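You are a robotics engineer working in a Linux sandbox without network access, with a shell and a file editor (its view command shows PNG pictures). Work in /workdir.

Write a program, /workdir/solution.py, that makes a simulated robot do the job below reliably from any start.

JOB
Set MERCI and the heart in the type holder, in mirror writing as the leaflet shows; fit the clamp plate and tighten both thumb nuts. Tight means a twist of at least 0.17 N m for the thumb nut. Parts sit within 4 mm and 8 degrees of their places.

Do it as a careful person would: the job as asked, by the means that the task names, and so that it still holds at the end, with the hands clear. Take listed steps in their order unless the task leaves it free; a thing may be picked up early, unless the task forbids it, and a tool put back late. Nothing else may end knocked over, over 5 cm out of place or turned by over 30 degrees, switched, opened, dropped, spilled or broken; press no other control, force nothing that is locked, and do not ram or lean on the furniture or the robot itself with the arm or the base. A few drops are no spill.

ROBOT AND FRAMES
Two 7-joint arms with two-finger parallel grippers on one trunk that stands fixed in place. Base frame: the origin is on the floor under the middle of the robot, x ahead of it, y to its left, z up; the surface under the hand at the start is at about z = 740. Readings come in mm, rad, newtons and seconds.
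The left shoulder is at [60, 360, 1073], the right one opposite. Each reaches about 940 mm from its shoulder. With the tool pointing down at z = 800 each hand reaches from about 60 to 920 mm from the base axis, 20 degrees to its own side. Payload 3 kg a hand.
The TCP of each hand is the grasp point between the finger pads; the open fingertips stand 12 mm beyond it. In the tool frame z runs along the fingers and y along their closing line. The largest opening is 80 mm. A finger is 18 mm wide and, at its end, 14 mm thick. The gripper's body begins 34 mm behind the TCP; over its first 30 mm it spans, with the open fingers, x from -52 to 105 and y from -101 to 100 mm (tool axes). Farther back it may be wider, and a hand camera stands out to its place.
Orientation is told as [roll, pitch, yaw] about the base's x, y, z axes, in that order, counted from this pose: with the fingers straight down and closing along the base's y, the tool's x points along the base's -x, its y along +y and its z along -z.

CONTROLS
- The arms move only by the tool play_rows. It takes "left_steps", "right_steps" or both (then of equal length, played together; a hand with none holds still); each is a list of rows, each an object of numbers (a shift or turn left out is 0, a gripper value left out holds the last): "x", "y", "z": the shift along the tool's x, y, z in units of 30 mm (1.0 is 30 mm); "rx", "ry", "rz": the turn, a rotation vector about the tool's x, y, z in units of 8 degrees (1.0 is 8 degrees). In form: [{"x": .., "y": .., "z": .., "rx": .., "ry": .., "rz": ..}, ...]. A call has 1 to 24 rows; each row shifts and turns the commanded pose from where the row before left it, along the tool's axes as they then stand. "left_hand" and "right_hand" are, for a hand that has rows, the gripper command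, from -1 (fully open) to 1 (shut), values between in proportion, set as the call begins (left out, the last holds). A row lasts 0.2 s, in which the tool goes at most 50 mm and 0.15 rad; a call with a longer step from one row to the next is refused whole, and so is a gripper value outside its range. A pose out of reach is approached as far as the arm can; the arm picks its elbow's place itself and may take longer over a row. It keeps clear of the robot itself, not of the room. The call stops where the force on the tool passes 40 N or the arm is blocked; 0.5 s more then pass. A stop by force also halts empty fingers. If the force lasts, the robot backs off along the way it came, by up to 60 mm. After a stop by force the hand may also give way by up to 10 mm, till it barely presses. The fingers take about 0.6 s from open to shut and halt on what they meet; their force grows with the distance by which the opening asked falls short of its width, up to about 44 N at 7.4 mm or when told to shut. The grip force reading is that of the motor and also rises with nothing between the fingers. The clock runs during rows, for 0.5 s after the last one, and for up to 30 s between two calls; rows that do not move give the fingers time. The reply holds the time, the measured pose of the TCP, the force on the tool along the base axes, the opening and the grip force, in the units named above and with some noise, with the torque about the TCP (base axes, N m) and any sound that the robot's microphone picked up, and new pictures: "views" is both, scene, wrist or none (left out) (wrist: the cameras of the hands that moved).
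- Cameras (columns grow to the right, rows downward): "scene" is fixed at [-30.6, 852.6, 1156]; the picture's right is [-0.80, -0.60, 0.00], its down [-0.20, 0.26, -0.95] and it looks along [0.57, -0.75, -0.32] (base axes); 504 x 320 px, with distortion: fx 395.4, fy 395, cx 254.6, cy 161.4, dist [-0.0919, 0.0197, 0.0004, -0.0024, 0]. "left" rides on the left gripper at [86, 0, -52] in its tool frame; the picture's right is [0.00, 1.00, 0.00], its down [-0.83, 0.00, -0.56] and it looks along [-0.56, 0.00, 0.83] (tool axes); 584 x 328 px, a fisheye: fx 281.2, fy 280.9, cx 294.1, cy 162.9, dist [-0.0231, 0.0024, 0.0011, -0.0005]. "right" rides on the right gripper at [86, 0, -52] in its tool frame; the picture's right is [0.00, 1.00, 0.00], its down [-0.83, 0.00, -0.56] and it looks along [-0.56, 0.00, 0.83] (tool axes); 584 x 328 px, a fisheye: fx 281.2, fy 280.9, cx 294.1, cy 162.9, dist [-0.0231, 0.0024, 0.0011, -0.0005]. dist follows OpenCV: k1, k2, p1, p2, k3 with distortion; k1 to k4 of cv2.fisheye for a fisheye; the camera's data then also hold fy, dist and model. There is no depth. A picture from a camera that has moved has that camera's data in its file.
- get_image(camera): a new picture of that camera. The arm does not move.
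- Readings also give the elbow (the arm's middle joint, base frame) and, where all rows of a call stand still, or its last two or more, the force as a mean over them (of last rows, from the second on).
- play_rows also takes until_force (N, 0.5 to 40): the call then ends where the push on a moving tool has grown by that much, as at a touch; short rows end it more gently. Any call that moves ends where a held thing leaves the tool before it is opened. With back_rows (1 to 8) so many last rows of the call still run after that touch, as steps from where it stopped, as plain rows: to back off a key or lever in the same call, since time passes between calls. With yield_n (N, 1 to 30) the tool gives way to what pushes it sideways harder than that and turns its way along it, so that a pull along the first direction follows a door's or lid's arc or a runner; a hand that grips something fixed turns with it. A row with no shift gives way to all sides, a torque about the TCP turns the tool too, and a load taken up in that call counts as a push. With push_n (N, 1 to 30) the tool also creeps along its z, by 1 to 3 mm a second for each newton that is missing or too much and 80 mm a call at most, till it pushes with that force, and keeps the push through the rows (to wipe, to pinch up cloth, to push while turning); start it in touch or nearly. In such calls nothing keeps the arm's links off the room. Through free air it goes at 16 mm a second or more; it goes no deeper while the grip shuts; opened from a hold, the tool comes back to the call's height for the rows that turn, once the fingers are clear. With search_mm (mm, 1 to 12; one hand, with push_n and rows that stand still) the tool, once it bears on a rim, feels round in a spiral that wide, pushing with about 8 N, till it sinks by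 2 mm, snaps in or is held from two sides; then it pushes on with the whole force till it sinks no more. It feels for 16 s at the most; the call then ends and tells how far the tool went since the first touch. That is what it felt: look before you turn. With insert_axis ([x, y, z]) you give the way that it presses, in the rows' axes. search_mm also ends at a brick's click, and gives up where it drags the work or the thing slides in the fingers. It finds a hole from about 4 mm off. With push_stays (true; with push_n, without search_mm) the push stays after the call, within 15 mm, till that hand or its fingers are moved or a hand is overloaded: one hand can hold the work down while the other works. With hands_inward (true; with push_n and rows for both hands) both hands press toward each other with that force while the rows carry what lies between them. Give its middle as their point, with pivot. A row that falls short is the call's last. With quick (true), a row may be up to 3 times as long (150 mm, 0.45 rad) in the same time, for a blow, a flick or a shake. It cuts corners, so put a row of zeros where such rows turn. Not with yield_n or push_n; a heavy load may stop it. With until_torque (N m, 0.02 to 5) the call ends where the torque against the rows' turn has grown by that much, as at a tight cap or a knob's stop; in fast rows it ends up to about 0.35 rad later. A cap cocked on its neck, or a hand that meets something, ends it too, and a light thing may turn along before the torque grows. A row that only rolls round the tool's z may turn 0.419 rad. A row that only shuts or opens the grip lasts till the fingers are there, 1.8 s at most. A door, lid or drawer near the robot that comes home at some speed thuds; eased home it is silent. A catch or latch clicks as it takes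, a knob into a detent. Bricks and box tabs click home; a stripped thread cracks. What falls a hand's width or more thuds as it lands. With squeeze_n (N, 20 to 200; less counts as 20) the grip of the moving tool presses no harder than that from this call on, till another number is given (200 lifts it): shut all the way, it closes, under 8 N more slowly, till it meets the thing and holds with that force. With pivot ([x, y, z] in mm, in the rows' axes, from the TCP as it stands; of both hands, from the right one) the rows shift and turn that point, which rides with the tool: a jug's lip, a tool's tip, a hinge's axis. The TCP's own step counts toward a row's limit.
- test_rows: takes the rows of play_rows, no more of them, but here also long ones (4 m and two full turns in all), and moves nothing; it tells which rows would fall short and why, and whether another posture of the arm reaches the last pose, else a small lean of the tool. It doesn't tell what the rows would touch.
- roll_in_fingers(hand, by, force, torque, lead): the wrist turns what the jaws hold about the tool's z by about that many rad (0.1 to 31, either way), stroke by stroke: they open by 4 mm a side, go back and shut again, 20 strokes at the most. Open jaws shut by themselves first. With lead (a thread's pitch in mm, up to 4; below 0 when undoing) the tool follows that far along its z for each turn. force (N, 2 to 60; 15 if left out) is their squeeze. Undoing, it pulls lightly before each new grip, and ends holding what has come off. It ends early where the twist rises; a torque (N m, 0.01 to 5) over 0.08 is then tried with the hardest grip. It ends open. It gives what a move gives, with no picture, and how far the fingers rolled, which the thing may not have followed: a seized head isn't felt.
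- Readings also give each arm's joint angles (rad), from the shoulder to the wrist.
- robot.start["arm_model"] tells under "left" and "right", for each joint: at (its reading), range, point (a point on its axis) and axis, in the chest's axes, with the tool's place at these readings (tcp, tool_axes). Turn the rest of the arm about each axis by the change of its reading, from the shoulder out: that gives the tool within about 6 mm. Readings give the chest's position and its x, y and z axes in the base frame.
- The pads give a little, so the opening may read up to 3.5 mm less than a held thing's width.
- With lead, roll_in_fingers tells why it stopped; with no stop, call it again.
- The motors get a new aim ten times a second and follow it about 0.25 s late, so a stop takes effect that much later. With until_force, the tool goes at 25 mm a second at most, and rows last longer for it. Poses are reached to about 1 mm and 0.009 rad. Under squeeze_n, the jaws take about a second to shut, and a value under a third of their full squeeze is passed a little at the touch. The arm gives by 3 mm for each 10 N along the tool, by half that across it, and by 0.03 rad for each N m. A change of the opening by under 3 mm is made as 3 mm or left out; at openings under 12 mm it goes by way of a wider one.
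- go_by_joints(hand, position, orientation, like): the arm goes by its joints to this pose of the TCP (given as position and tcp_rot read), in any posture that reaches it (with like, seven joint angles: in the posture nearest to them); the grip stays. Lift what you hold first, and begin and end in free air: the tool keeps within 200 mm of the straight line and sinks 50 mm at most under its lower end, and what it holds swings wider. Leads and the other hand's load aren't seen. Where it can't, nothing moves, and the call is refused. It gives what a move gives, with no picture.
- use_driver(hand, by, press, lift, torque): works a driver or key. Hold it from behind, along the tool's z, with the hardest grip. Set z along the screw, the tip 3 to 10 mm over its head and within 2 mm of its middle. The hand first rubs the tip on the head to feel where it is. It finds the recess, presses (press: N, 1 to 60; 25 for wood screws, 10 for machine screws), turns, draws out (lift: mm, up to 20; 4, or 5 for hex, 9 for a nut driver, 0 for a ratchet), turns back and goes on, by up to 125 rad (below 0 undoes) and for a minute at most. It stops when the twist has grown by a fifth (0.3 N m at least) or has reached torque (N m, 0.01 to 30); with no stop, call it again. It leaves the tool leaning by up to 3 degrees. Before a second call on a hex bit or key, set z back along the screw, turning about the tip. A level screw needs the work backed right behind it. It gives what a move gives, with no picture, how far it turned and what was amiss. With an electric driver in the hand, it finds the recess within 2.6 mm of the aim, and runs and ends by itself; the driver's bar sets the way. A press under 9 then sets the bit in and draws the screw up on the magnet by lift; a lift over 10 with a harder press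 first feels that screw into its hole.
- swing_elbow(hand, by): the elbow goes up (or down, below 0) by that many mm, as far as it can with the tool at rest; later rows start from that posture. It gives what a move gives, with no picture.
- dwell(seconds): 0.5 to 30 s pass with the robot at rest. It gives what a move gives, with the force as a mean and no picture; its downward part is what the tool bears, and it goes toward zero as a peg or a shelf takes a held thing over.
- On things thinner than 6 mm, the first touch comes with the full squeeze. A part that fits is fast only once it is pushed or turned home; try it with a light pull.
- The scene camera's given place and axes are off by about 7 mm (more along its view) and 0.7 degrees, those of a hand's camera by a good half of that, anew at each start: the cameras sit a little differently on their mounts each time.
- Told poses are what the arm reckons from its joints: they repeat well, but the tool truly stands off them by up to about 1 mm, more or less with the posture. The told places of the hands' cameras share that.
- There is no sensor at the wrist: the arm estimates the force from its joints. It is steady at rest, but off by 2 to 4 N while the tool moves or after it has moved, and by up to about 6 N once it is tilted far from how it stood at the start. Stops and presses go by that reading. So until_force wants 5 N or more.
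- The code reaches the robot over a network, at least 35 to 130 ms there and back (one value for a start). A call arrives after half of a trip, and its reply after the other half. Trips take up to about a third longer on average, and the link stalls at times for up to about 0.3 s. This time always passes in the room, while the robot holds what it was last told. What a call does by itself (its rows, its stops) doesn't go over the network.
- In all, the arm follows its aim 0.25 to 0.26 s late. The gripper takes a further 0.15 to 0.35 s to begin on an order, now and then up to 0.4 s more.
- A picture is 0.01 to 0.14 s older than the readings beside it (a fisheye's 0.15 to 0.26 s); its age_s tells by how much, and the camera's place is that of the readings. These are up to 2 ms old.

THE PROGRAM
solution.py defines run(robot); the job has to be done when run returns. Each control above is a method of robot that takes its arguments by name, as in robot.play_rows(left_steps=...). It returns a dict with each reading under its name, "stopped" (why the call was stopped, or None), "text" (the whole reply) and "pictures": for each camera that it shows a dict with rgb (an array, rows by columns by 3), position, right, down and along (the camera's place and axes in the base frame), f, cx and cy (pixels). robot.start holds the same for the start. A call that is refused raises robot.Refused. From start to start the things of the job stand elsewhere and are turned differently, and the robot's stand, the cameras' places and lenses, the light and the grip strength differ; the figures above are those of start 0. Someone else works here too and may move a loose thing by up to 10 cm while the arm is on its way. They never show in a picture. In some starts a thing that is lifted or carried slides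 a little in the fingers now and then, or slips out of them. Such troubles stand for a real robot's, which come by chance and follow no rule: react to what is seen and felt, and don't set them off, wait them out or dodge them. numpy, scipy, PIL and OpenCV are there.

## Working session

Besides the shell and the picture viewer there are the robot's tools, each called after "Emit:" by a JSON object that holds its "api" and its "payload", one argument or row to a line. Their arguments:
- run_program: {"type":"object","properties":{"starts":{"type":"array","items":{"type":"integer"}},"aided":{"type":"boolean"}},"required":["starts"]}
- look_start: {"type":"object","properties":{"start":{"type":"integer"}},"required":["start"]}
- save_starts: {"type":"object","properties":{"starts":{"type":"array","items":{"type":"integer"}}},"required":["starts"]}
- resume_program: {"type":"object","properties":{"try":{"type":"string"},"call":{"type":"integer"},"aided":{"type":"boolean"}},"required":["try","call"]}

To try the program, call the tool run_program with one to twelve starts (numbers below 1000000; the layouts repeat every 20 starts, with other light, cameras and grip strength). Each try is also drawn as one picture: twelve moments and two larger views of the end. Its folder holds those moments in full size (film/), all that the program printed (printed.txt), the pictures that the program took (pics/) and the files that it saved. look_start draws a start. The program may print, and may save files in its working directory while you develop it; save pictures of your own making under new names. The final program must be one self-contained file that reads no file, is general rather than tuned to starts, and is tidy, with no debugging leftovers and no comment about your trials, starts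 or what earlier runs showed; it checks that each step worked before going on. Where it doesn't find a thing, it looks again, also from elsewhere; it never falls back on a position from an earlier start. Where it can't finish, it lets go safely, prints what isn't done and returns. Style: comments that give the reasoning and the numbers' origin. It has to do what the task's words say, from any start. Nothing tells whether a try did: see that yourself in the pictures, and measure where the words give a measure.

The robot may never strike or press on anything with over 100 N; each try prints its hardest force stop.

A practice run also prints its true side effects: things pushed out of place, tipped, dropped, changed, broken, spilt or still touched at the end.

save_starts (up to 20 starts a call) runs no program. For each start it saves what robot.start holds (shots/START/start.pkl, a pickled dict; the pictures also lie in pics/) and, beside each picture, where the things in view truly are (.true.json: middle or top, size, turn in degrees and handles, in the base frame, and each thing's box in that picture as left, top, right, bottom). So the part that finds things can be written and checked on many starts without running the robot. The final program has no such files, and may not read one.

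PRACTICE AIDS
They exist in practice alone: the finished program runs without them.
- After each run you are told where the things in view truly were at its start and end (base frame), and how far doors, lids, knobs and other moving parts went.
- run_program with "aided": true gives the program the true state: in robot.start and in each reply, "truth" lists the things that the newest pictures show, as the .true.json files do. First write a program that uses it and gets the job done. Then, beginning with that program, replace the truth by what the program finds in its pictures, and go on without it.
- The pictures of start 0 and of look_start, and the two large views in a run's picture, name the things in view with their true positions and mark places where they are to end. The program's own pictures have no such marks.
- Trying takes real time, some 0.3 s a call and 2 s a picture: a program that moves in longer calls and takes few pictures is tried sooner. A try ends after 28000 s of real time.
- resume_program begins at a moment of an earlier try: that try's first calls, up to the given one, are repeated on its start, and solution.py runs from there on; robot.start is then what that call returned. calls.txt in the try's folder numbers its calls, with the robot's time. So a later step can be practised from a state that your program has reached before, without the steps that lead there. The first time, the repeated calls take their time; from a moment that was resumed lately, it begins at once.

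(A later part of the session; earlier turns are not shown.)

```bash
    return apply(frame(yaw=yaw), places[order]), cost[order], width


def grips(part, goal, fine):
    """Ways to hold a part as it lies and as it is to end: (cost, the part's pose, the tool's pose in its frame, width).

    Fine grips are those for the holder: fingers in front of and behind the row, and nearly upright.
    """
    yaws = (0,) if part.kind == "nut" else (0, 180) if fine or part.kind == "plate" else (0, 90, 180, 270)
    pitches = (0, -10, 10, -20, 20) if fine or part.kind == "plate" else range(-180, 180, 4)
    # A nut is the same at every turn, the plate and the I are after half a turn.
    spins = range(0, 360, {"nut": 15, "plate": 180, "I": 180}.get(part.kind, 360))
    goal_level = Part(part.kind, goal).bottom
    # The fingertips go down to what the part rests on, or else stay above a board or the holder's rim beside it.
    levels = [part.bottom] + [level for level in (BOARD, TABLE + RIM + 1) if level > part.bottom + 1]
    for spin, yaw, pitch in itertools.product(spins, yaws, pitches):
        pose, turn = part.pose @ frame(yaw=spin), frame(yaw=yaw, pitch=pitch) @ FINGERS_DOWN
        here, there = (pose @ turn)[2, :3], (goal @ turn)[2, :3]
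        # The tool leans by 60 degrees at most, and far less about its x, where the hand is 200 mm wide.
        if max(here[2], there[2]) > -0.5 or abs(here[1]) > 0.55 or abs(there[1]) > 0.2:
            continue
        places, costs, width = grip_places(part.kind, yaw, pitch, fine)
        fingers = np.vstack([box.corners() for box in finger_boxes(width + PLAY)])

        def room(at, up, level):
            lowest = min((fingers @ up).min() - 1, (HAND_POINTS @ up).min() - 5)
            return apply(at, places)[:, 2] + lowest >= level - 0.01

        fitting = [np.flatnonzero(room(goal, there, goal_level) & room(pose, here, level))[:1] for level in levels]
        for index in set(np.concatenate(fitting)):
            lean = np.degrees(np.arccos(-np.array([here[2], there[2]]).clip(-1, 1)))
            yield costs[index] + lean @ (0.02, 0.06 if fine else 0.02), pose, frame(places[index]) @ turn, width


class Plan:
    """How an arm takes a part (in a pose alike to its own) and where it puts it."""

    def __init__(self, arm, part, pose, grip, width, pick, goal, place):
        self.arm, self.part, self.pose, self.grip, self.width = arm, part, pose, grip, width
        self.pick, self.goal, self.place = pick, goal, place


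def approach(way, points):
    """Where the open hand starts down to a waypoint, along its pads' plane."""
    closing = tool_frame(way)[:3, 1]
    along = UP - closing[2] * closing
    return way + np.r_[along / along[2] * max(30, lifted(way, points, 1)[2] - way[2]), 0, 0, 0]


def best_plan(bench, part, goals, fine, efforts):
    """The cheapest way to move a part to one of some goals, which differ by shift and yaw only, or None.

    efforts gives, for each arm, a function that tells what it costs to start at a waypoint.
    """
    things = bench.obstacles(part, 0.0)[1:]

    def risk(arm, way, points, views, least):
        top = approach(way, points)
        gap = arm.clearance([way, (way + top) / 2, top], things, points, least)
        if gap < least or arm.clearance([top], bench.obstacles(part), points) < 0 or arm.strain(top) > 2:
            return np.inf
        # The things on the other work places are lower than 33 mm.
        low = apply(tool_frame(way), points)
        low = low[(low[:, 2] < TABLE + 33) & (HOLDER.at(bench.holder)[0].distance(low) > 30)]
        return 0.4 * max(0, 4 - gap) + 0.1 * doubtful(views, low)

    picks = [(cost + effort(way), arm, pose, grip, width, way) for cost, pose, grip, width in grips(part, goals[0], fine)
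             for arm, effort in efforts.items() for way in arm.ways_for(pose @ grip)]
    best, least, ends = None, 30.0, {}
    for cost, arm, pose, grip, width, pick in sorted(picks, key=lambda entry: entry[0]):
        if cost >= least:
            break
        points = hand_points(width + PLAY)
        cost += risk(arm, pick, points, part.views, 1.5)
        if cost >= least:
            continue
        key = arm, grip.tobytes()
        if key not in ends:
            ends[key] = [(2 * arm.strain(way) + 0.005 * rank, goal, way)
                         for rank, goal in enumerate(goals) for way in arm.ways_for(goal @ grip)]
        for more, goal, place in sorted(((c + abs(way[3] - pick[3]) / 400, goal, way) for c, goal, way in ends[key]),
                                        key=lambda entry: entry[0]):
            if cost + more < least:
                total = cost + more + risk(arm, place, points, bench.views, 0.4)
                if total < least:
                    best, least = Plan(arm, part, pose, grip, width, pick, goal, place), total
    return best
E
cat > src/70_job.py <<'E'

# ----------------------------------------------------------------------------- the job

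# From the +x end of the slot, every letter's top toward the handle: that is the leaflet's mirror writing.
WORD = ("M", "E", "R", "C", "I", "heart")
# For the left arm; the right one mirrors them. All are above and in front of the leaflets, which are 265 mm high.
PARKED = (400, 560, 1060, 0, 0, 0)
SURVEY = (((410, 400, 1060, 0, 22, 0), 80), ((490, 400, 1070, 0, 0, 0), 20),
          ((490, 130, 1070, 0, 0, 0), 50), ((410, 130, 1060, 0, 22, 0), 30))
SURVEY_SHIFTS = ((0, 0), (-40, 60), (20, -60))
# A nut slides 4 mm over the stud's tip and then runs down a thread of 1 mm pitch to the plate.
NUT_STARTED, NUT_HOME, PITCH = STUD_TIP - 4, RIM + PLATE_THICKNESS, 1.0
# The stamps stop the open fingers at 42 degrees either way from square to the row.
SWING = 35.0
# Half as much again as is asked; the pads slip at 0.35 N m.
TIGHT = 0.26


class Job:
    def __init__(self, robot):
        self.arms = [Arm(robot, "left"), Arm(robot, "right")]
        self.active = None          # the arm that is not parked
        self.bench = None
        self.surveys, self.stale = 0, True
        self.carrying = None        # the plan of the part in the hand
        self.failed = []            # the arms and waypoints of picks that went wrong

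    # -- getting about

    def obstacles(self):
        return self.bench.obstacles() if self.bench else []

    def engage(self, arm):
        """Let one arm work, or none; the other waits at the side."""
        if self.active not in (None, arm):
            self.active.go(self.active.mirrored(PARKED), self.obstacles())
        self.active = arm

    def effort(self, arm, way):
        repeats = sum(arm is other and np.abs(way - failed).max() < 12 for other, failed in self.failed)
        return 2 * arm.strain(way) + 0.4 * (arm is not self.active) + abs(way[3] - arm.aim[3]) / 500 + 1.5 * repeats

    def look_at(self, target, distance, earlier=(), toward=None):
        """A picture of a place: from a given side, else 40 degrees off the earlier ones, else from above."""
        def unfit(side):
            if toward is None and earlier:
                return 15 * sum(max(0, side @ unit(view.origin - target) - 0.77) for view in earlier)
            return 8 * (1 - side @ (UP if toward is None else toward))

        options = []
        for arm, yaw, pitch, farther in itertools.product(self.arms, range(-180, 180, 30), (30, 15, 0, -15), (0, 40, 90)):
            pose = arm.viewpoint(target, distance + farther, yaw, pitch)
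            options += [(unfit(-(pose @ arm.eye.mount)[:3, 2]) + farther / 60 + self.effort(arm, way), arm, way)
                        for way in arm.ways_for(pose)]
        obstacles, refusals = self.obstacles(), 0
        for _, arm, way in sorted(options, key=lambda option: option[0]):
            points = arm.points
            if lifted(way, points)[2] == way[2] and arm.clearance([way], obstacles, points) > 0:
                self.engage(arm)
                path = arm.path_to(way, obstacles)
                if path:
                    return arm.follow(path, look=True)
                refusals += 1
                if refusals == 12:
                    break
        raise Trouble("no hand can get a close look at a thing")

    # -- finding things

    def survey(self):
        """Eight pictures from high up, from other places each time. The first ones also calibrate the cameras."""
        shift = np.r_[SURVEY_SHIFTS[self.surveys % len(SURVEY_SHIFTS)], 0, 0, 0, 0]
        self.surveys += 1
        views = []
        for arm in sorted(self.arms, key=lambda arm: arm is not self.active):
            self.engage(arm)
            for way, opening in SURVEY:
                arm.spread(opening)
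                views.append(arm.go(arm.mirrored(way + shift), self.obstacles(), look=True))
            arm.calibrated = arm.calibrated or calibrate(arm.eye, views[-len(SURVEY):]) > 0.85
            if not arm.calibrated:
                raise Trouble(f"the {arm.side} camera does not show the finger pads clearly")
        return views

    def take_stock(self):
        views = self.survey()
        self.bench = self.bench or Bench(views)
        self.bench.views = views
        self.find_holder()
        self.bench.find_spots()
        if not self.having("plate"):
            self.find_plate()
        self.examine_spots()
        self.stale = False

    def having(self, kind):
        return [part for part in [*self.bench.fitted, *self.bench.loose] if part.kind == kind and part.named]

    def locate_holder(self, views, hidden=()):
        """Correct the holder's pose, which a push of 4 N shifts. Once the plate is on, its edges are the clearer."""
        bench = self.bench
        plates = [part for part in bench.fitted if part.kind == "plate"]
        shape, seat = (PLATE, bench.fitted[plates[0]]) if plates else (HOLDER, np.eye(4))
        pose, share = align(shape, bench.holder @ seat, views, ON_LEVEL, (12, 8, 5, 3, 2), bench.parts(*plates) + list(hidden))
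        log("holder", share, step_between(bench.holder @ seat, pose) * K)
        if share < 0.55:
            raise Trouble("the holder is not where it was")
        bench.move_holder(pose @ inverse(seat))

    def find_holder(self):
        bench = self.bench
        for pose in bench.holder_places():
            bench.move_holder(pose)
            middle = apply(pose, (0, 0, RIM))
            views = [self.look_at(middle, 200)]
            views.append(self.look_at(middle, 200, views))
            try:
                self.locate_holder(views)
            except Trouble:
                continue
            for part in list(bench.fitted):
                if part.kind != "plate" and not any(self.in_place(part, bench.fitted[part], view) for view in views):
                    del bench.fitted[part]
            return
        raise Trouble("the holder was not found")

    def find_plate(self):
        bench = self.bench
        for pose in bench.plate_places():
            plate = Part("plate", pose)
            plate.views.append(self.look_at(plate.centre, 200))
            plate.views.append(self.look_at(plate.centre, 180, plate.views))
            neighbours = bench.neighbours(plate.centre)
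            plate.refit(plate.views, neighbours)
            plate.refit(plate.views, neighbours, ALL)
            log("plate", plate.likeness, plate.pose[:3, 3], tilt_of(plate.pose))
            # On the edge of a 6 mm board the plate leans by 2 degrees or more.
            if tilt_of(plate.pose) < 1.7:
                plate.pose = rested("plate", plate.pose)
            if plate.settle((TABLE, BOARD, TABLE + RIB_TOP), neighbours):
                if abs(plate.bottom - TABLE - RIB_TOP) < 1:
                    bench.fixtures.append(RIBS.at(plate.pose))
                bench.loose.append(plate)
                return
        raise Trouble("the clamp plate was not found")

    def examine_spots(self):
        """Look at the spots, nearest to the holder first, till all parts and whatever stands by them are known."""
        bench = self.bench
        while bench.spots:
            unnamed = sum(not part.named for part in bench.loose)
            complete = sum(not self.having(kind) for kind in WORD) <= unnamed and len(self.having("nut")) >= 2
            wanted = [i for i, spot in enumerate(bench.spots) if not complete or distance_from(bench.parts(), spot) < 60]
            if not wanted:
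                break
            self.examine(bench.spots[wanted[0]])

    def examine(self, spot):
        bench = self.bench
        neighbours = bench.neighbours(spot)
        views = [self.look_at(spot, 150)]
        views.append(self.look_at(spot, 135, views))
        part = recognise(views, spot, neighbours)
        found = part.settle(LEVELS, neighbours)
        # A thing that lies or leans, or fits badly, gets two more looks, one of them at its face.
        if part.likeness > 0.5 and not (found and part.named and tilt_of(part.pose) < 1):
            views.append(self.look_at(part.centre, 135, toward=part.pose[:3, 2]))
            views.append(self.look_at(part.centre, 135, views))
            part = recognise(views, part.centre, neighbours)
            found = part.settle(LEVELS, neighbours)
        log("examine", spot, part.kind, found, part.likeness, part.marked, part.centre, yaw_of(part.pose), tilt_of(part.pose))
        bench.spots = [other for other in bench.spots if other is not spot]
        # Among the things nearby is a brass bead with a hole, 18 mm across, that fills 0.6 of a nut's outline.
        if found and (part.kind != "nut" or part.likeness > 0.75):
            bench.loose.append(part)
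            bench.spots = [other for other in bench.spots if distance_from(part.boxes(), other) > 6]
        elif part.likeness > 0.3:
            bench.clutter.append(spot)

    def in_place(self, part, seat, view):
        """Whether a view shows a part at its seat in the holder; corrects the part's pose."""
        part.pose = self.bench.holder @ seat
        # The holder hides the feet, and one view tells a nut's height or its place along the row, but not both.
        part.refit([view], self.bench.neighbours(part.centre, part), (0, 1, 1, 0, 0, 0) if part.kind == "nut" else SLIDING,
                   self.bench.holder)
        off = step_between(self.bench.holder @ seat, part.pose)
        log("in place", part.kind, part.likeness, part.marked, off * K)
        clear = part.likeness > 0.6 if part.kind == "plate" else part.marked > 0.6
        return clear and np.linalg.norm(off[:3]) < 3.5 and abs(off[5]) < 0.1

    # -- moving things

    def plan(self, part, goals, fine):
        """A plan that the robot agrees to, with the arm brought over the part, and the view from there."""
        for _ in range(4):
            efforts = {arm: lambda way, arm=arm: self.effort(arm, way) for arm in self.arms}
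            plan = best_plan(self.bench, part, goals, fine, efforts)
            if plan is None:
                break
            arm, points = plan.arm, hand_points(plan.width + PLAY)
            log("plan", part.kind, fine, arm.side, plan.pick, plan.place, plan.grip[:3, 3])
            self.engage(arm)
            arm.spread(plan.width + PLAY)
            start, end = approach(plan.pick, points), approach(plan.place, points)
            across = next(arm.route(start, end, self.obstacles(), points), None)
            path = across and arm.path_to(start, self.obstacles(), [plan.pick, start] + across + [plan.place])
            if path:
                return plan, arm.follow(path, look=True)
            self.failed += 2 * [(arm, plan.pick)]
        return None, None

    def pick_up(self, plan, view):
        """Take a part after a last look at it, since it may have been moved meanwhile."""
        arm, part, bench = plan.arm, plan.part, self.bench
        bench.loose.remove(part)
        part.pose = plan.pose
        # A flat view tells distance badly, so then the earlier ones help.
        views = [view] + part.views * (plan.pick[4] < -10)
        free = (1, 1, 0, 0, 0, 0) if part.kind == "nut" else SLIDING
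        found = part.refit(views, bench.neighbours(part.centre), free)
        log("last look", part.kind, found, part.likeness, part.marked, step_between(plan.pose, part.pose) * K)
        if not found or apart(part.pose, plan.pose) > 4:
            raise Trouble(f"the {part.kind} is not where it was")
        self.failed.append((arm, plan.pick))
        plan.pick = waypoint(part.pose @ plan.grip, plan.pick[3])
        arm.move([approach(plan.pick, arm.points)])
        if arm.press(plan.pick, 3.0, 8.0) > 2.5:
            raise Trouble(f"the fingers met something on their way to the {part.kind}")
        arm.spread(0, squeeze_n=200)
        log("grip", arm.gap, plan.width, arm.where - plan.pick)
        if abs(arm.gap - plan.width) > 2.5:
            arm.spread(plan.width + PLAY)
            raise Trouble(f"the fingers did not get the {part.kind}")
        # The pads centre and square the part; along them it stays where it was.
        off = (inverse(plan.grip) @ inverse(part.pose) @ arm.pose)[:3, 3]
        plan.grip = plan.grip @ frame(off * (1, 0, 1))
        arm.load = part.shape.at(inverse(plan.grip))
        self.carrying = plan
        arm.move([approach(plan.pick, arm.points)], 15.0)
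        self.check_hold(arm.rise(2, look=True))

    def check_hold(self, view):
        """Measure how the part sits in the fingers. One that has slid far is better put down and taken anew."""
        plan = self.carrying
        arm, part = plan.arm, plan.part
        expected = part.pose = arm.pose @ inverse(plan.grip)
        free = (1, 1, 0, 0, 1, 1) if part.kind == "plate" else (1, 0, 0, 0, 1, 0)
        found = part.refit([view], self.bench.neighbours(part.centre), free, arm.pose)
        log("hold", part.kind, found, part.likeness, part.marked, step_between(expected, part.pose) * K, arm.gap)
        keep("hold", part, view, expected)
        if not found or abs(arm.gap - plan.width) > 2.5 or turn_between(expected, part.pose) > 8 \
                or np.linalg.norm(step_between(expected, part.pose)[:3]) > 3:
            raise Trouble(f"the {part.kind} has slid in the fingers")
        plan.grip = inverse(part.pose) @ arm.pose

    def release(self):
        plan, self.carrying = self.carrying, None
        plan.arm.load = []
        plan.arm.spread(plan.width + PLAY)

    def stage(self, part):
        """Move a part that can't go straight into the holder to a free place: upright if that can be done."""
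        places = self.bench.free_places()
        for rest in [frame()] + [frame(pitch=90), frame(pitch=-90), frame(roll=98), frame(roll=-98)] * (part.kind in WIDTHS):
            rest = frame((0, 0, -Part(part.kind, rest).bottom)) @ rest
            rest[:2, 3] -= Part(part.kind, rest).centre[:2]
            goals = [frame(place, yaw) @ rest for place in places for yaw in range(0, 360, 30)]
            plan, view = self.plan(part, goals, False) if goals else (None, None)
            if plan:
                break
        else:
            raise Trouble(f"no hand can take the {part.kind}")
        self.pick_up(plan, view)
        arm = plan.arm
        self.check_hold(arm.go(lifted(plan.place, arm.points, 2), self.obstacles(), look=True))
        place = waypoint(plan.goal @ plan.grip, plan.place[3])
        arm.move([raised(place, 12)], 10.0)
        if arm.press(raised(place, -1.5)) > 5:
            raise Trouble(f"something is in the way where the {part.kind} was to go")
        self.release()
        arm.rise()
        self.failed.pop()
        if part.kind == "plate":
            raise Trouble("the plate had to be moved")
        self.bench.spots.insert(0, Part(part.kind, plan.goal).centre)
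        self.examine(self.bench.spots[0])

    def fetch(self, kind, seats):
        """Pick a part up in a grip that suits one of its seats in the holder, and tell which seat."""
        bench = self.bench
        for _ in range(5):
            parts = sorted((part for part in self.having(kind) if part in bench.loose), key=lambda part: -part.marked)
            for part in parts:
                plan, view = self.plan(part, [bench.holder @ seat for seat in seats], True)
                if plan:
                    self.pick_up(plan, view)
                    return inverse(bench.holder) @ plan.goal
            if not parts and kind in WIDTHS:
                parts = sorted((part for part in bench.loose if not part.named),
                               key=lambda part: abs(WIDTHS[part.kind] - WIDTHS[kind]))
            if not parts:
                bench.loose = [part for part in bench.loose if part.kind == "plate"]
                raise Trouble(f"the {kind} was not found")
            self.stage(parts[0])
        raise Trouble(f"the {kind} could not be brought into a good grip")

    def insert(self, seat, entries):
        """Bring the part in the hand down into a seat in the holder.

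        Its way leads through narrow places; each is given by its height over the seat and by how far along
        the slot the part is best off the seat there. Where it sticks, the robot feels for the way in.
        """
        plan, bench = self.carrying, self.bench
        arm = plan.arm

        def way(height, along=0.0):
            return waypoint(bench.holder @ frame((along, 0, height)) @ seat @ plan.grip, plan.place[3])

        def measure(view):
            self.check_hold(view)
            self.locate_holder([view], plan.part.boxes(1.0))
            keep("holder", plan.part, view, bench.holder)

        measure(arm.go(lifted(way(0, entries[0][1]), arm.points, 8), self.obstacles(), look=True))
        for _ in range(3):
            over = way(entries[0][0] + 4, entries[0][1])
            measure(arm.move([np.r_[over[:2], arm.aim[2], over[3:]], over], 10.0, look=True))
            for (height, along), (deeper, _) in zip(entries, entries[1:] + [(-3.5, 0)]):
                arm.move([np.r_[way(0, along)[:2], arm.aim[2], way(0)[3:]]])
                for feel in (True, False):
                    arm.press(np.r_[arm.aim[:2], way(deeper + 2)[2], arm.aim[3:]], 1.5)
                    short = arm.where[2] - way(max(0, deeper + 2))[2]
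                    log("press", plan.part.kind, height, short, (inverse(bench.holder @ seat) @ arm.pose @ inverse(plan.grip))[:3, 3], arm.reading("ft_force"))
                    if short < 2 or not feel:
                        break
                    arm.play([{}] * 3, push_n=9, search_mm=3)
                    log("search", arm.reply["stopped"], arm.reply["text"].split("\n")[-3:])
                    arm.aim = arm.where
                if short >= 2:
                    break
            else:
                return
            arm.move([np.r_[arm.aim[:2], over[2] + 6, arm.aim[3:]]], 5.0)
        raise Trouble(f"the {plan.part.kind} did not go in")

    def leave(self, seat):
        """Let go of the part in its seat, and see that it is there."""
        plan, bench = self.carrying, self.bench
        arm, part = plan.arm, plan.part
        # Feeling its way in, the part may have dragged the holder along.
        part.pose = arm.pose @ inverse(plan.grip)
        dragged = np.r_[(part.pose - bench.holder @ seat)[:2, 3], 0]
        self.release()
        view = arm.rise(15, look=True)
        bench.move_holder(frame(dragged) @ bench.holder)
        if part.kind != "plate":
            self.locate_holder([view], part.shape.at(bench.holder @ seat, 1.0))
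        keep("leave", part, view, bench.holder @ seat)
        if not self.in_place(part, seat, view):
            raise Trouble(f"the {part.kind} does not sit right")
        self.failed.pop()
        bench.fitted[part] = seat

    # -- the steps

    def set_stamp(self, kind):
        """Each stamp goes in a little off the one before and is slid up to it: the slot has only 3.5 mm to spare."""
        packed = SLOT_LENGTH / 2 - sum(WIDTHS[other] for other in WORD[:WORD.index(kind)]) - WIDTHS[kind] / 2
        spare = SLOT_LENGTH - sum(WIDTHS[other] for other in WORD)
        last = kind == WORD[-1]
        entry = frame((packed - (spare / 2 if last else 3), 0, SLOT_FLOOR))
        self.fetch(kind, [entry])
        self.insert(entry, [(RIM - SLOT_FLOOR, 0)])
        arm = self.carrying.arm
        if not last:
            reached = (inverse(self.bench.holder) @ arm.pose @ inverse(self.carrying.grip))[0, 3]
            arm.move([raised(arm.where, 0.5)])
            arm.press(arm.aim + np.r_[self.bench.holder[:3, 0] * (packed + 0.8 - reached), 0, 0, 0], 1.0)
        self.leave(entry if last else frame((packed, 0, SLOT_FLOOR)))

    def fit_plate(self):
        """The window passes over the letters, which are packed toward +x, before the holes meet the studs."""
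        seat = self.fetch("plate", [frame((0, 0, RIM), yaw) for yaw in (0, 180)])
        self.insert(seat, [(SLOT_FLOOR + LETTER_TOP - RIM, 0.7), (STUD_TIP - RIM, 0)])
        self.leave(seat)

    def start_nut(self, x):
        seat = self.fetch("nut", [frame((x, 0, NUT_STARTED), flip + yaw) for yaw in (0, 20, -20) for flip in (0, 180)])
        self.insert(seat, [(STUD_TIP - NUT_STARTED, 0)])
        self.leave(seat)

    def nut_on(self, x):
        nuts = [part for part, seat in self.bench.fitted.items() if part.kind == "nut" and seat[0, 3] * x > 0]
        return nuts[0] if nuts else None

    def straddle(self, x):
        """Bring open fingers down round the nut on a stud, square to the row. Returns the arm and that waypoint."""
        bench, nut = self.bench, self.nut_on(x)
        points = hand_points(2 * NUT_RADIUS + PLAY)

        def pose(flip):
            return bench.holder @ frame((x, 0, NUT_HOME + FINGERTIP + 2.5), flip) @ FINGERS_DOWN

        options = [(sum(self.effort(arm, turned(way, by)) for by in (-SWING, SWING)), arm, flip, way)
                   for arm in self.arms for flip in (0, 180) for way in arm.ways_for(pose(flip))]
        for cost, arm, flip, way in sorted(options, key=lambda option: option[0]):
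            sweep = [turned(way, by) for by in np.linspace(-SWING, SWING, 5)]
            if cost == np.inf or arm.clearance(sweep, bench.obstacles(nut, 0.0), points) < 0:
                continue
            self.engage(arm)
            arm.spread(2 * NUT_RADIUS + PLAY)
            path = arm.path_to(raised(way, 35), self.obstacles(), sweep)
            if path:
                self.inspect_nut(nut, arm.follow(path, look=True))
                way = waypoint(pose(flip), way[3])
                arm.move([raised(way, 30)])
                if arm.press(way, 3.0, 8.0) > 2:
                    self.failed.append((arm, turned(way, SWING)))
                    raise Trouble("the fingers met something on their way to a nut")
                return arm, way
        raise Trouble("no hand can turn a nut there")

    def inspect_nut(self, nut, view):
        """See that a nut is on its stud, and note how high."""
        self.locate_holder([view])
        seat = self.bench.fitted[nut]
        if not self.in_place(nut, seat, view):
            raise Trouble("a nut is not on its stud")
        seat[2, 3] = np.clip(nut.pose[2, 3] - TABLE, NUT_HOME, NUT_STARTED)
        log("nut height", nut.pose[2, 3])

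    def run_down(self, x):
        """Turn a nut down clockwise in strokes. The light squeeze slips before it could turn the holder."""
        strokes = int(360 * (NUT_STARTED - NUT_HOME) / PITCH / (2 * SWING))
        for _ in range(3):
            arm, way = self.straddle(x)
            for _ in range(strokes // 3):
                arm.move([turned(way, SWING)])
                arm.spread(0, squeeze_n=20)
                if abs(arm.gap - 2 * NUT_RADIUS) > 3:
                    raise Trouble("the fingers did not get the nut on its stud")
                arm.move([turned(way, -SWING)])
                arm.spread(2 * NUT_RADIUS + PLAY, squeeze_n=200)
            arm.move([way])
            self.inspect_nut(self.nut_on(x), arm.move([raised(way, 35)], 15.0, look=True))

    def tighten(self, x):
        """Go on with the wrist's own strokes, which feel the torque, till it is reached with the nut on the plate."""
        for _ in range(4):
            arm, way = self.straddle(x)
            for _ in range(8):
                arm.move([turned(way, SWING - 3)])
                stopped = arm.call("roll_in_fingers", hand=arm.side, by=1.05, torque=TIGHT, lead=PITCH)
                log("roll", stopped, arm.where - way, arm.reply["text"].split("\n")[-3:])
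                arm.aim, arm.opening = arm.where, None
                arm.spread(2 * NUT_RADIUS + PLAY)
                if stopped:
                    break
            arm.move([way])
            nut = self.nut_on(x)
            self.inspect_nut(nut, arm.move([raised(way, 35)], 15.0, look=True))
            if stopped and "torque asked for" in stopped and self.bench.fitted[nut][2, 3] < NUT_HOME + 2.5:
                self.tight.add(nut)
                return
        raise Trouble("a nut did not become tight")

    # -- the whole

    def let_go(self):
        """After trouble: put what the hand still holds back where it came from, and clear the table."""
        arm, plan = self.active, self.carrying
        if plan and arm.gap > 5:
            arm.rise(10)
            arm.go(lifted(plan.pick, arm.points, 10), self.obstacles())
            arm.press(raised(plan.pick, -1), 2.0)
        if plan:
            self.release()
        elif arm and arm.opening == 0:
            arm.spread(arm.gap + PLAY, squeeze_n=200)
        if arm:
            arm.rise(10)

    def remaining(self):
        """The steps that are still to do, in their order: (what, method, arguments)."""
        fitted = [part.kind for part in self.bench.fitted] if self.bench else []
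        steps = [(f"set the stamp {kind}", self.set_stamp, kind) for kind in WORD if kind not in fitted]
        steps += [("fit the clamp plate", self.fit_plate)] * ("plate" not in fitted)
        nuts = {x: self.bench and self.nut_on(x) for x in (STUD_X, -STUD_X)}
        for number, (x, nut) in enumerate(nuts.items(), 1):
            steps += [(f"put thumb nut {number} on its stud", self.start_nut, x)] * (not nut)
            steps += [(f"run thumb nut {number} down", self.run_down, x)] * (nut not in self.down)
        return steps + [(f"tighten thumb nut {number}", self.tighten, x)
                        for number, (x, nut) in enumerate(nuts.items(), 1) if nut not in self.tight]

    def work(self):
        # The hands start somewhere over the table: first up, above the leaflets, then aside.
        for arm in self.arms:
            arm.move([np.r_[arm.aim[:2], 1070, arm.aim[3:]], arm.mirrored(PARKED)])
        troubles = {}
        while self.remaining():
            what, step, *arguments = self.remaining()[0]
            try:
                self.let_go()
                if self.stale:
                    self.take_stock()
                else:
                    log("STEP", what)
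                    step(*arguments)
            except Trouble as trouble:
                print(f"Trying to {what}: {trouble}.")
                self.stale = True
                troubles[what] = troubles.get(what, 0) + 1
                if troubles[what] == 8:
                    return

    def finish(self):
        """Leave the hands empty and at the sides."""
        for _ in range(3):
            try:
                self.let_go()
                return self.engage(None)
            except Trouble as trouble:
                print(f"Clearing the hands: {trouble}.")


def run(robot):
    job = Job(robot)
    try:
        job.work()
    except Trouble as trouble:
        print(f"Giving up: {trouble}.")
    job.finish()
    left = [step[0] for step in job.remaining()]
    print("Not done: " + "; ".join(left) + "." if left else "Done: the type is set and clamped.")
E
python3 - <<'E'
p='/workdir/src/70_job.py'; s=open(p).read()
s=s.replace('''        self.failed = []            # the arms and waypoints of picks that went wrong
''','''        self.failed = []            # the arms and waypoints of picks that went wrong
        self.down, self.tight = set(), set()
''').replace('''            self.inspect_nut(self.nut_on(x), arm.move([raised(way, 35)], 15.0, look=True))

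''','''            self.inspect_nut(self.nut_on(x), arm.move([raised(way, 35)], 15.0, look=True))
        self.down.add(self.nut_on(x))

''').replace('''                self.let_go()
                if self.stale:
                    self.take_stock()''','''                if self.stale:
                    self.let_go()
                    self.take_stock()''')
open(p,'w').write(s)
p='/workdir/src/40_arm.py'; s=open(p).read()
s=s.replace('''    # -- what the arm can reach
''','''    def mirrored(self, way):
        """This arm's counterpart of a waypoint of the left arm."""
        return np.array(way, float) * (1, self.sign, 1, self.sign, 1, self.sign)

    # -- what the arm can reach
''')
open(p,'w').write(s)
p='/workdir/src/30_things.py'; s=open(p).read()
s=s.replace('''# The plate is black, but''','''RIBS = Box((-60, 60), (-32, 32), (-RIB_TOP, -1))     # round the two that carry it on its rest
# The plate is black, but''')
s=s.replace('''    for reach in (20, 14, 9, 6, 4, 3, 2, 2):
        # The told''','''    eye.mount = eye.told
    for reach in (20, 14, 9, 6, 4, 3, 2, 2):
        # The told''')
open(p,'w').write(s)
E
cat > src/debug.py <<'E'

import pickle, time, atexit
K = np.r_[1, 1, 1, 57.3, 57.3, 57.3]
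KEPT = []
T0 = time.time()
def fmt(a):
    if isinstance(a, (float, np.floating)): return "%.2f" % a
    if isinstance(a, np.ndarray): return "[" + " ".join("%.1f" % v for v in a.ravel()) + "]"
    return str(a)
def log(*a):
    with open("log.txt", "a") as f: f.write("%4d %5.0f " % (ROBOT.n, ROBOT.t) + " ".join(map(fmt, a)) + "\n")
def keep(tag, part, view, pose):
    KEPT.append(dict(tag=tag, n=ROBOT.n, kind=part.kind, pose=part.pose.copy(), ref=pose.copy(), tool=view.tool, gap=view.gap, rgb=view.rgb, eye=dict(view.eye.__dict__)))
class Spy:
    def __init__(self, robot): self.r, self.n, self.t = robot, 0, 0
    def __getattr__(self, name):
        f = getattr(self.r, name)
        if name in ("start", "Refused"): return f
        def g(**k):
            self.n += 1
            r = f(**k); self.t = r.get("t", self.t) or self.t
            if r.get("stopped") and "until_force" not in k: log("   stopped:", name, r["stopped"])
            return r
        return g
_run, _print = run, print
def print(*a):
    _print(*a); log("PRINT", *a)
def run(robot):
    global ROBOT
    ROBOT = Spy(robot)
    try: _run(ROBOT)
    finally:
        log("real time", time.time() - T0)
        pickle.dump(KEPT, open("kept.pkl", "wb"))
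E
cat > build.sh <<'E'
#!/bin/bash
# build.sh [final]: concatenates the sources; the final build leaves the logging lines out
cd /workdir
if [ "$1" = final ]; then cat src/[0-9]*.py | grep -v -E '^\s*(log|keep)\(' > solution.py
else cat src/[0-9]*.py src/debug.py "$@" > solution.py; fi
python3 -m py_compile solution.py && wc -l solution.py
E
chmod +x build.sh; ./build.sh
```

```text
1792 solution.py
```

```bash
cd /workdir; ls; wc -l src/*.py; cat build.sh; cat src/10_geometry.py src/20_camera.py
```

```text
__pycache__
build.sh
dev
pics
runs
shots
solution.py
src
start0
  117 src/10_geometry.py
  136 src/20_camera.py
  158 src/25_fit.py
   55 src/30_things.py
  240 src/35_parts.py
  287 src/40_arm.py
  106 src/50_bench.py
  123 src/60_grips.py
  536 src/70_job.py
   62 src/collect.py
   34 src/debug.py
   38 src/ex1.py
   48 src/ex2.py
   13 src/ex3.py
   31 src/ex_common.py
    6 src/tmp_view.py
 1990 total
#!/bin/bash
# build.sh [final]: concatenates the sources; the final build leaves the logging lines out
cd /workdir
if [ "$1" = final ]; then cat src/[0-9]*.py | grep -v -E '^\s*(log|keep)\(' > solution.py
else cat src/[0-9]*.py src/debug.py "$@" > solution.py; fi
python3 -m py_compile solution.py && wc -l solution.py
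import itertools
from functools import cache, cached_property

import cv2
import numpy as np
from scipy.spatial.transform import Rotation

# Lengths are in mm and angles in degrees, unless a name or a comment says otherwise.
TABLE = 740.0
UP = np.array([0.0, 0.0, 1.0])


class Trouble(Exception):
    """A step did not work out; the caller may look again and retry."""


# ----------------------------------------------------------------------------- frames and boxes

def frame(position=(0, 0, 0), yaw=0.0, pitch=0.0, roll=0.0):
    """4 x 4 pose: turned about x, then y, then z, then shifted."""
    pose = np.eye(4)
    pose[:3, :3] = Rotation.from_euler("xyz", [roll, pitch, yaw], degrees=True).as_matrix()
    pose[:3, 3] = position
    return pose


def nudge(step):
    """The small motion given by a shift and a rotation vector (rad)."""
    pose = np.eye(4)
    pose[:3, :3] = cv2.Rodrigues(np.array(step[3:6], float))[0]
    pose[:3, 3] = step[:3]
    return pose


def inverse(pose):
    back = np.eye(4)
    back[:3, :3] = pose[:3, :3].T
    back[:3, 3] = -pose[:3, 3] @ pose[:3, :3]
    return back


def apply(pose, points):
    return np.asarray(points, float) @ pose[:3, :3].T + pose[:3, 3]


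def unit(v):
    return v / (np.linalg.norm(v, axis=-1, keepdims=True) + 1e-12)


def wrap(angle, period=360.0):
    return (angle + period / 2) % period - period / 2


def yaw_of(pose):
    return np.degrees(np.arctan2(pose[1, 0], pose[0, 0]))


def tilt_of(pose):
    return np.degrees(np.arccos(np.clip(pose[2, 2], -1, 1)))


def turn_between(a, b):
    return np.degrees(np.arccos(np.clip((np.sum(a[:3, :3] * b[:3, :3]) - 1) / 2, -1, 1)))


def apart(a, b):
    """Distance over the table between two poses."""
    return np.hypot(*(a[:2, 3] - b[:2, 3]))


FINGERS_DOWN = np.diag([-1.0, 1.0, -1.0, 1.0])


def tool_frame(way):
    """Pose of a waypoint (x, y, z, yaw, pitch, roll). A positive pitch lifts the camera's side."""
    return frame(way[:3], *way[3:]) @ FINGERS_DOWN


def waypoint(pose, near_yaw=0.0):
    """The reverse of tool_frame. The yaw counts on past half a turn, as the wrist joint does."""
    roll, pitch, yaw = Rotation.from_matrix((pose @ FINGERS_DOWN)[:3, :3]).as_euler("xyz", degrees=True)
    return np.r_[pose[:3, 3], near_yaw + wrap(yaw - near_yaw), pitch, roll]


class Box:
    """A box given by its extents along the axes of a pose."""

    def __init__(self, x, y, z, pose=None):
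        self.low, self.high = np.array([x, y, z], float).T
        self.pose = np.eye(4) if pose is None else pose
        self.half = (self.high - self.low) / 2
        self.centre = apply(self.pose, (self.high + self.low) / 2)

    def at(self, pose, grown=0.0):
        return Box(*np.c_[self.low - grown, self.high + grown], pose @ self.pose)

    def corners(self):
        return apply(self.pose, list(itertools.product(*np.c_[self.low, self.high])))

    def surface(self, spacing):
        ticks = [np.linspace(a, b, int(np.ceil((b - a) / spacing)) + 1) for a, b in zip(self.low, self.high)]
        points = np.stack(np.meshgrid(*ticks), -1).reshape(-1, 3)
        return apply(self.pose, points[((points == self.low) | (points == self.high)).any(1)])

    def distance(self, points):
        """Signed distance of points from the box, negative inside."""
        out = np.abs((points - self.centre) @ self.pose[:3, :3]) - self.half
        return np.linalg.norm(np.maximum(out, 0), axis=-1) + np.minimum(out.max(-1), 0)

    def hides(self, eye, points):
        """Whether the box stands between the eye and each point."""
        start = (eye - self.centre) @ self.pose[:3, :3]
        along = (points - eye) @ self.pose[:3, :3] + 1e-9
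        a, b = (-self.half - start) / along, (self.half - start) / along
        enter, leave = np.minimum(a, b).max(-1), np.maximum(a, b).min(-1)
        return (enter < leave) & (leave > 0) & (enter < 1)


# ----------------------------------------------------------------------------- cameras and pictures

def ramp(values, low, high):
    """0 at low, 1 at high and straight in between."""
    return np.clip((values - low) / (high - low), 0, 1)


def sample(image, pixels):
    """Bilinear look-up for an array of pixel positions."""
    flat = pixels.reshape(-1, pixels.shape[-2], 2).astype(np.float32)
    values = cv2.remap(image, flat, None, cv2.INTER_LINEAR, borderMode=cv2.BORDER_REPLICATE)
    return values.reshape(pixels.shape[:-1] + image.shape[2:])


class Eye:
    """A hand's fisheye camera. Its told mount is several mm off and is corrected by calibrate()."""

    def __init__(self, tool, picture):
        camera = np.eye(4)
        axes = np.array([picture[name] for name in ("right", "down", "along")]).T
        camera[:3, :3] = Rotation.from_matrix(axes).as_matrix()
        camera[:3, 3] = picture["position"]
        self.told = inverse(tool) @ camera
        self.mount = self.told.copy()
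        self.focal = np.array([picture["f"], picture["fy"]])
        self.centre = np.array([picture["cx"], picture["cy"]])
        self.dist = list(picture["dist"])
        self.size = np.array(picture["rgb"].shape[1::-1])

    def stretch(self, angle):
        k, square = self.dist, angle * angle
        return 1 + square * (k[0] + square * (k[1] + square * (k[2] + square * k[3])))

    def pixels(self, points):
        """Where points given in the camera's axes show."""
        off_axis = np.hypot(points[..., 0], points[..., 1]) + 1e-9
        angle = np.arctan2(off_axis, points[..., 2])
        return points[..., :2] * (angle * self.stretch(angle) / off_axis)[..., None] * self.focal + self.centre

    def rays(self, pixels):
        flat = (pixels - self.centre) / self.focal
        angle = radius = np.linalg.norm(flat, axis=-1, keepdims=True) + 1e-9
        for _ in range(4):
            angle = radius / self.stretch(angle)
        return np.concatenate([flat * np.sin(angle) / radius, np.cos(angle)], -1)

    def shows(self, pixels):
        # The corners of the picture are black beyond about 295 px from its centre.
        inside = ((pixels > 2) & (pixels < self.size - 3)).all(-1)
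        return inside & (np.linalg.norm(pixels - self.centre, axis=-1) < 285)


class View:
    """One picture with the pose that it was taken from.

    Exposure and colour cast differ between cameras, so colours are told relative to the green table,
    which fills a third or more of every picture: red and blue are the logs of those channels over green,
    light is the log of the brightness. In these terms steel and paper are at red 0.2, blue 0.05 to 0.12,
    the pale boards at 0.3, -0.1, brass at 0.2 to 0.5, below -0.6, and the handle at 0.5, -0.9.
    """

    def __init__(self, eye, tool, gap, picture):
        self.eye, self.tool, self.gap, self.rgb = eye, tool, gap, picture["rgb"]
        self.in_front = [box.at(tool, 1.0) for box in finger_boxes(gap)]
        logs = np.log(cv2.GaussianBlur(self.rgb.astype(np.float32), (0, 0), 0.7) + 10)
        light, red, blue = logs[..., 1], logs[..., 0] - logs[..., 1], logs[..., 2] - logs[..., 1]
        green = (red < -0.08) & (blue > -0.45) & (blue < 0.1) & (light > np.log(60))
        if green.mean() < 0.02:
            green = light > 0
        self.light, self.red, self.blue = (c - np.median(c[green]) for c in (light, red, blue))
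        self.level = float(np.median(self.rgb[..., 1][green])) + 1

    @property
    def camera(self):
        return self.tool @ self.eye.mount

    @property
    def origin(self):
        return self.camera[:3, 3]

    def project(self, points):
        return self.eye.pixels(apply(inverse(self.camera), points))

    def on_level(self, pixels, z):
        """Where the rays through pixels meet a level plane."""
        rays = self.eye.rays(np.asarray(pixels, float)) @ self.camera[:3, :3].T
        return self.origin + rays * (z - self.origin[2]) / np.minimum(rays[..., 2:], -0.01)

    def sees(self, points, others=()):
        """Which points lie in the picture, hidden neither by the hand nor by other boxes."""
        seen = self.eye.shows(self.project(points))
        for box in self.in_front + list(others):
            seen &= ~box.hides(self.origin, points)
        return seen

    @cached_property
    def tones(self):
        """Brightness and two colour differences. They are linear in the picture, so blur moves no edge."""
        mix = np.array([[0.3, 0.6, 0.1], [2, -2, 0], [0, -1, 1]], np.float32)
        return cv2.GaussianBlur(self.rgb.astype(np.float32), (0, 0), 0.6) @ mix.T / self.level

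    # How much each pixel looks like a material, from 0 to 1.

    @cached_property
    def dark(self):
        return ramp(self.light, -0.7, -1.1)

    @cached_property
    def table(self):
        return ramp(self.red, 0.12, 0.05) * ramp(self.blue, -0.5, -0.3) * ramp(self.light, -1.5, -1.2)

    @cached_property
    def yellow(self):
        """Brass, and the cream of the letters at blue -0.3."""
        return ramp(self.blue, -0.17, -0.27) * (1 - self.table)

    @cached_property
    def part(self):
        return np.maximum(self.yellow, self.dark * (1 - self.table))

    @cached_property
    def wood(self):
        return ramp(self.red, 0.2, 0.26) * ramp(self.blue, 0.02, -0.03) * (1 - self.part)

    @property
    def grey(self):
        return ramp(self.red, 0.06, 0.12) * ramp(self.blue, -0.08, -0.01)

    @property
    def paper(self):
        return self.grey * ramp(self.blue, 0.24, 0.17) * ramp(self.light, -0.9, -0.6)

    @property
    def brown(self):
        return ramp(self.blue, -0.3, -0.5) * ramp(self.red, 0.3, 0.4)
```

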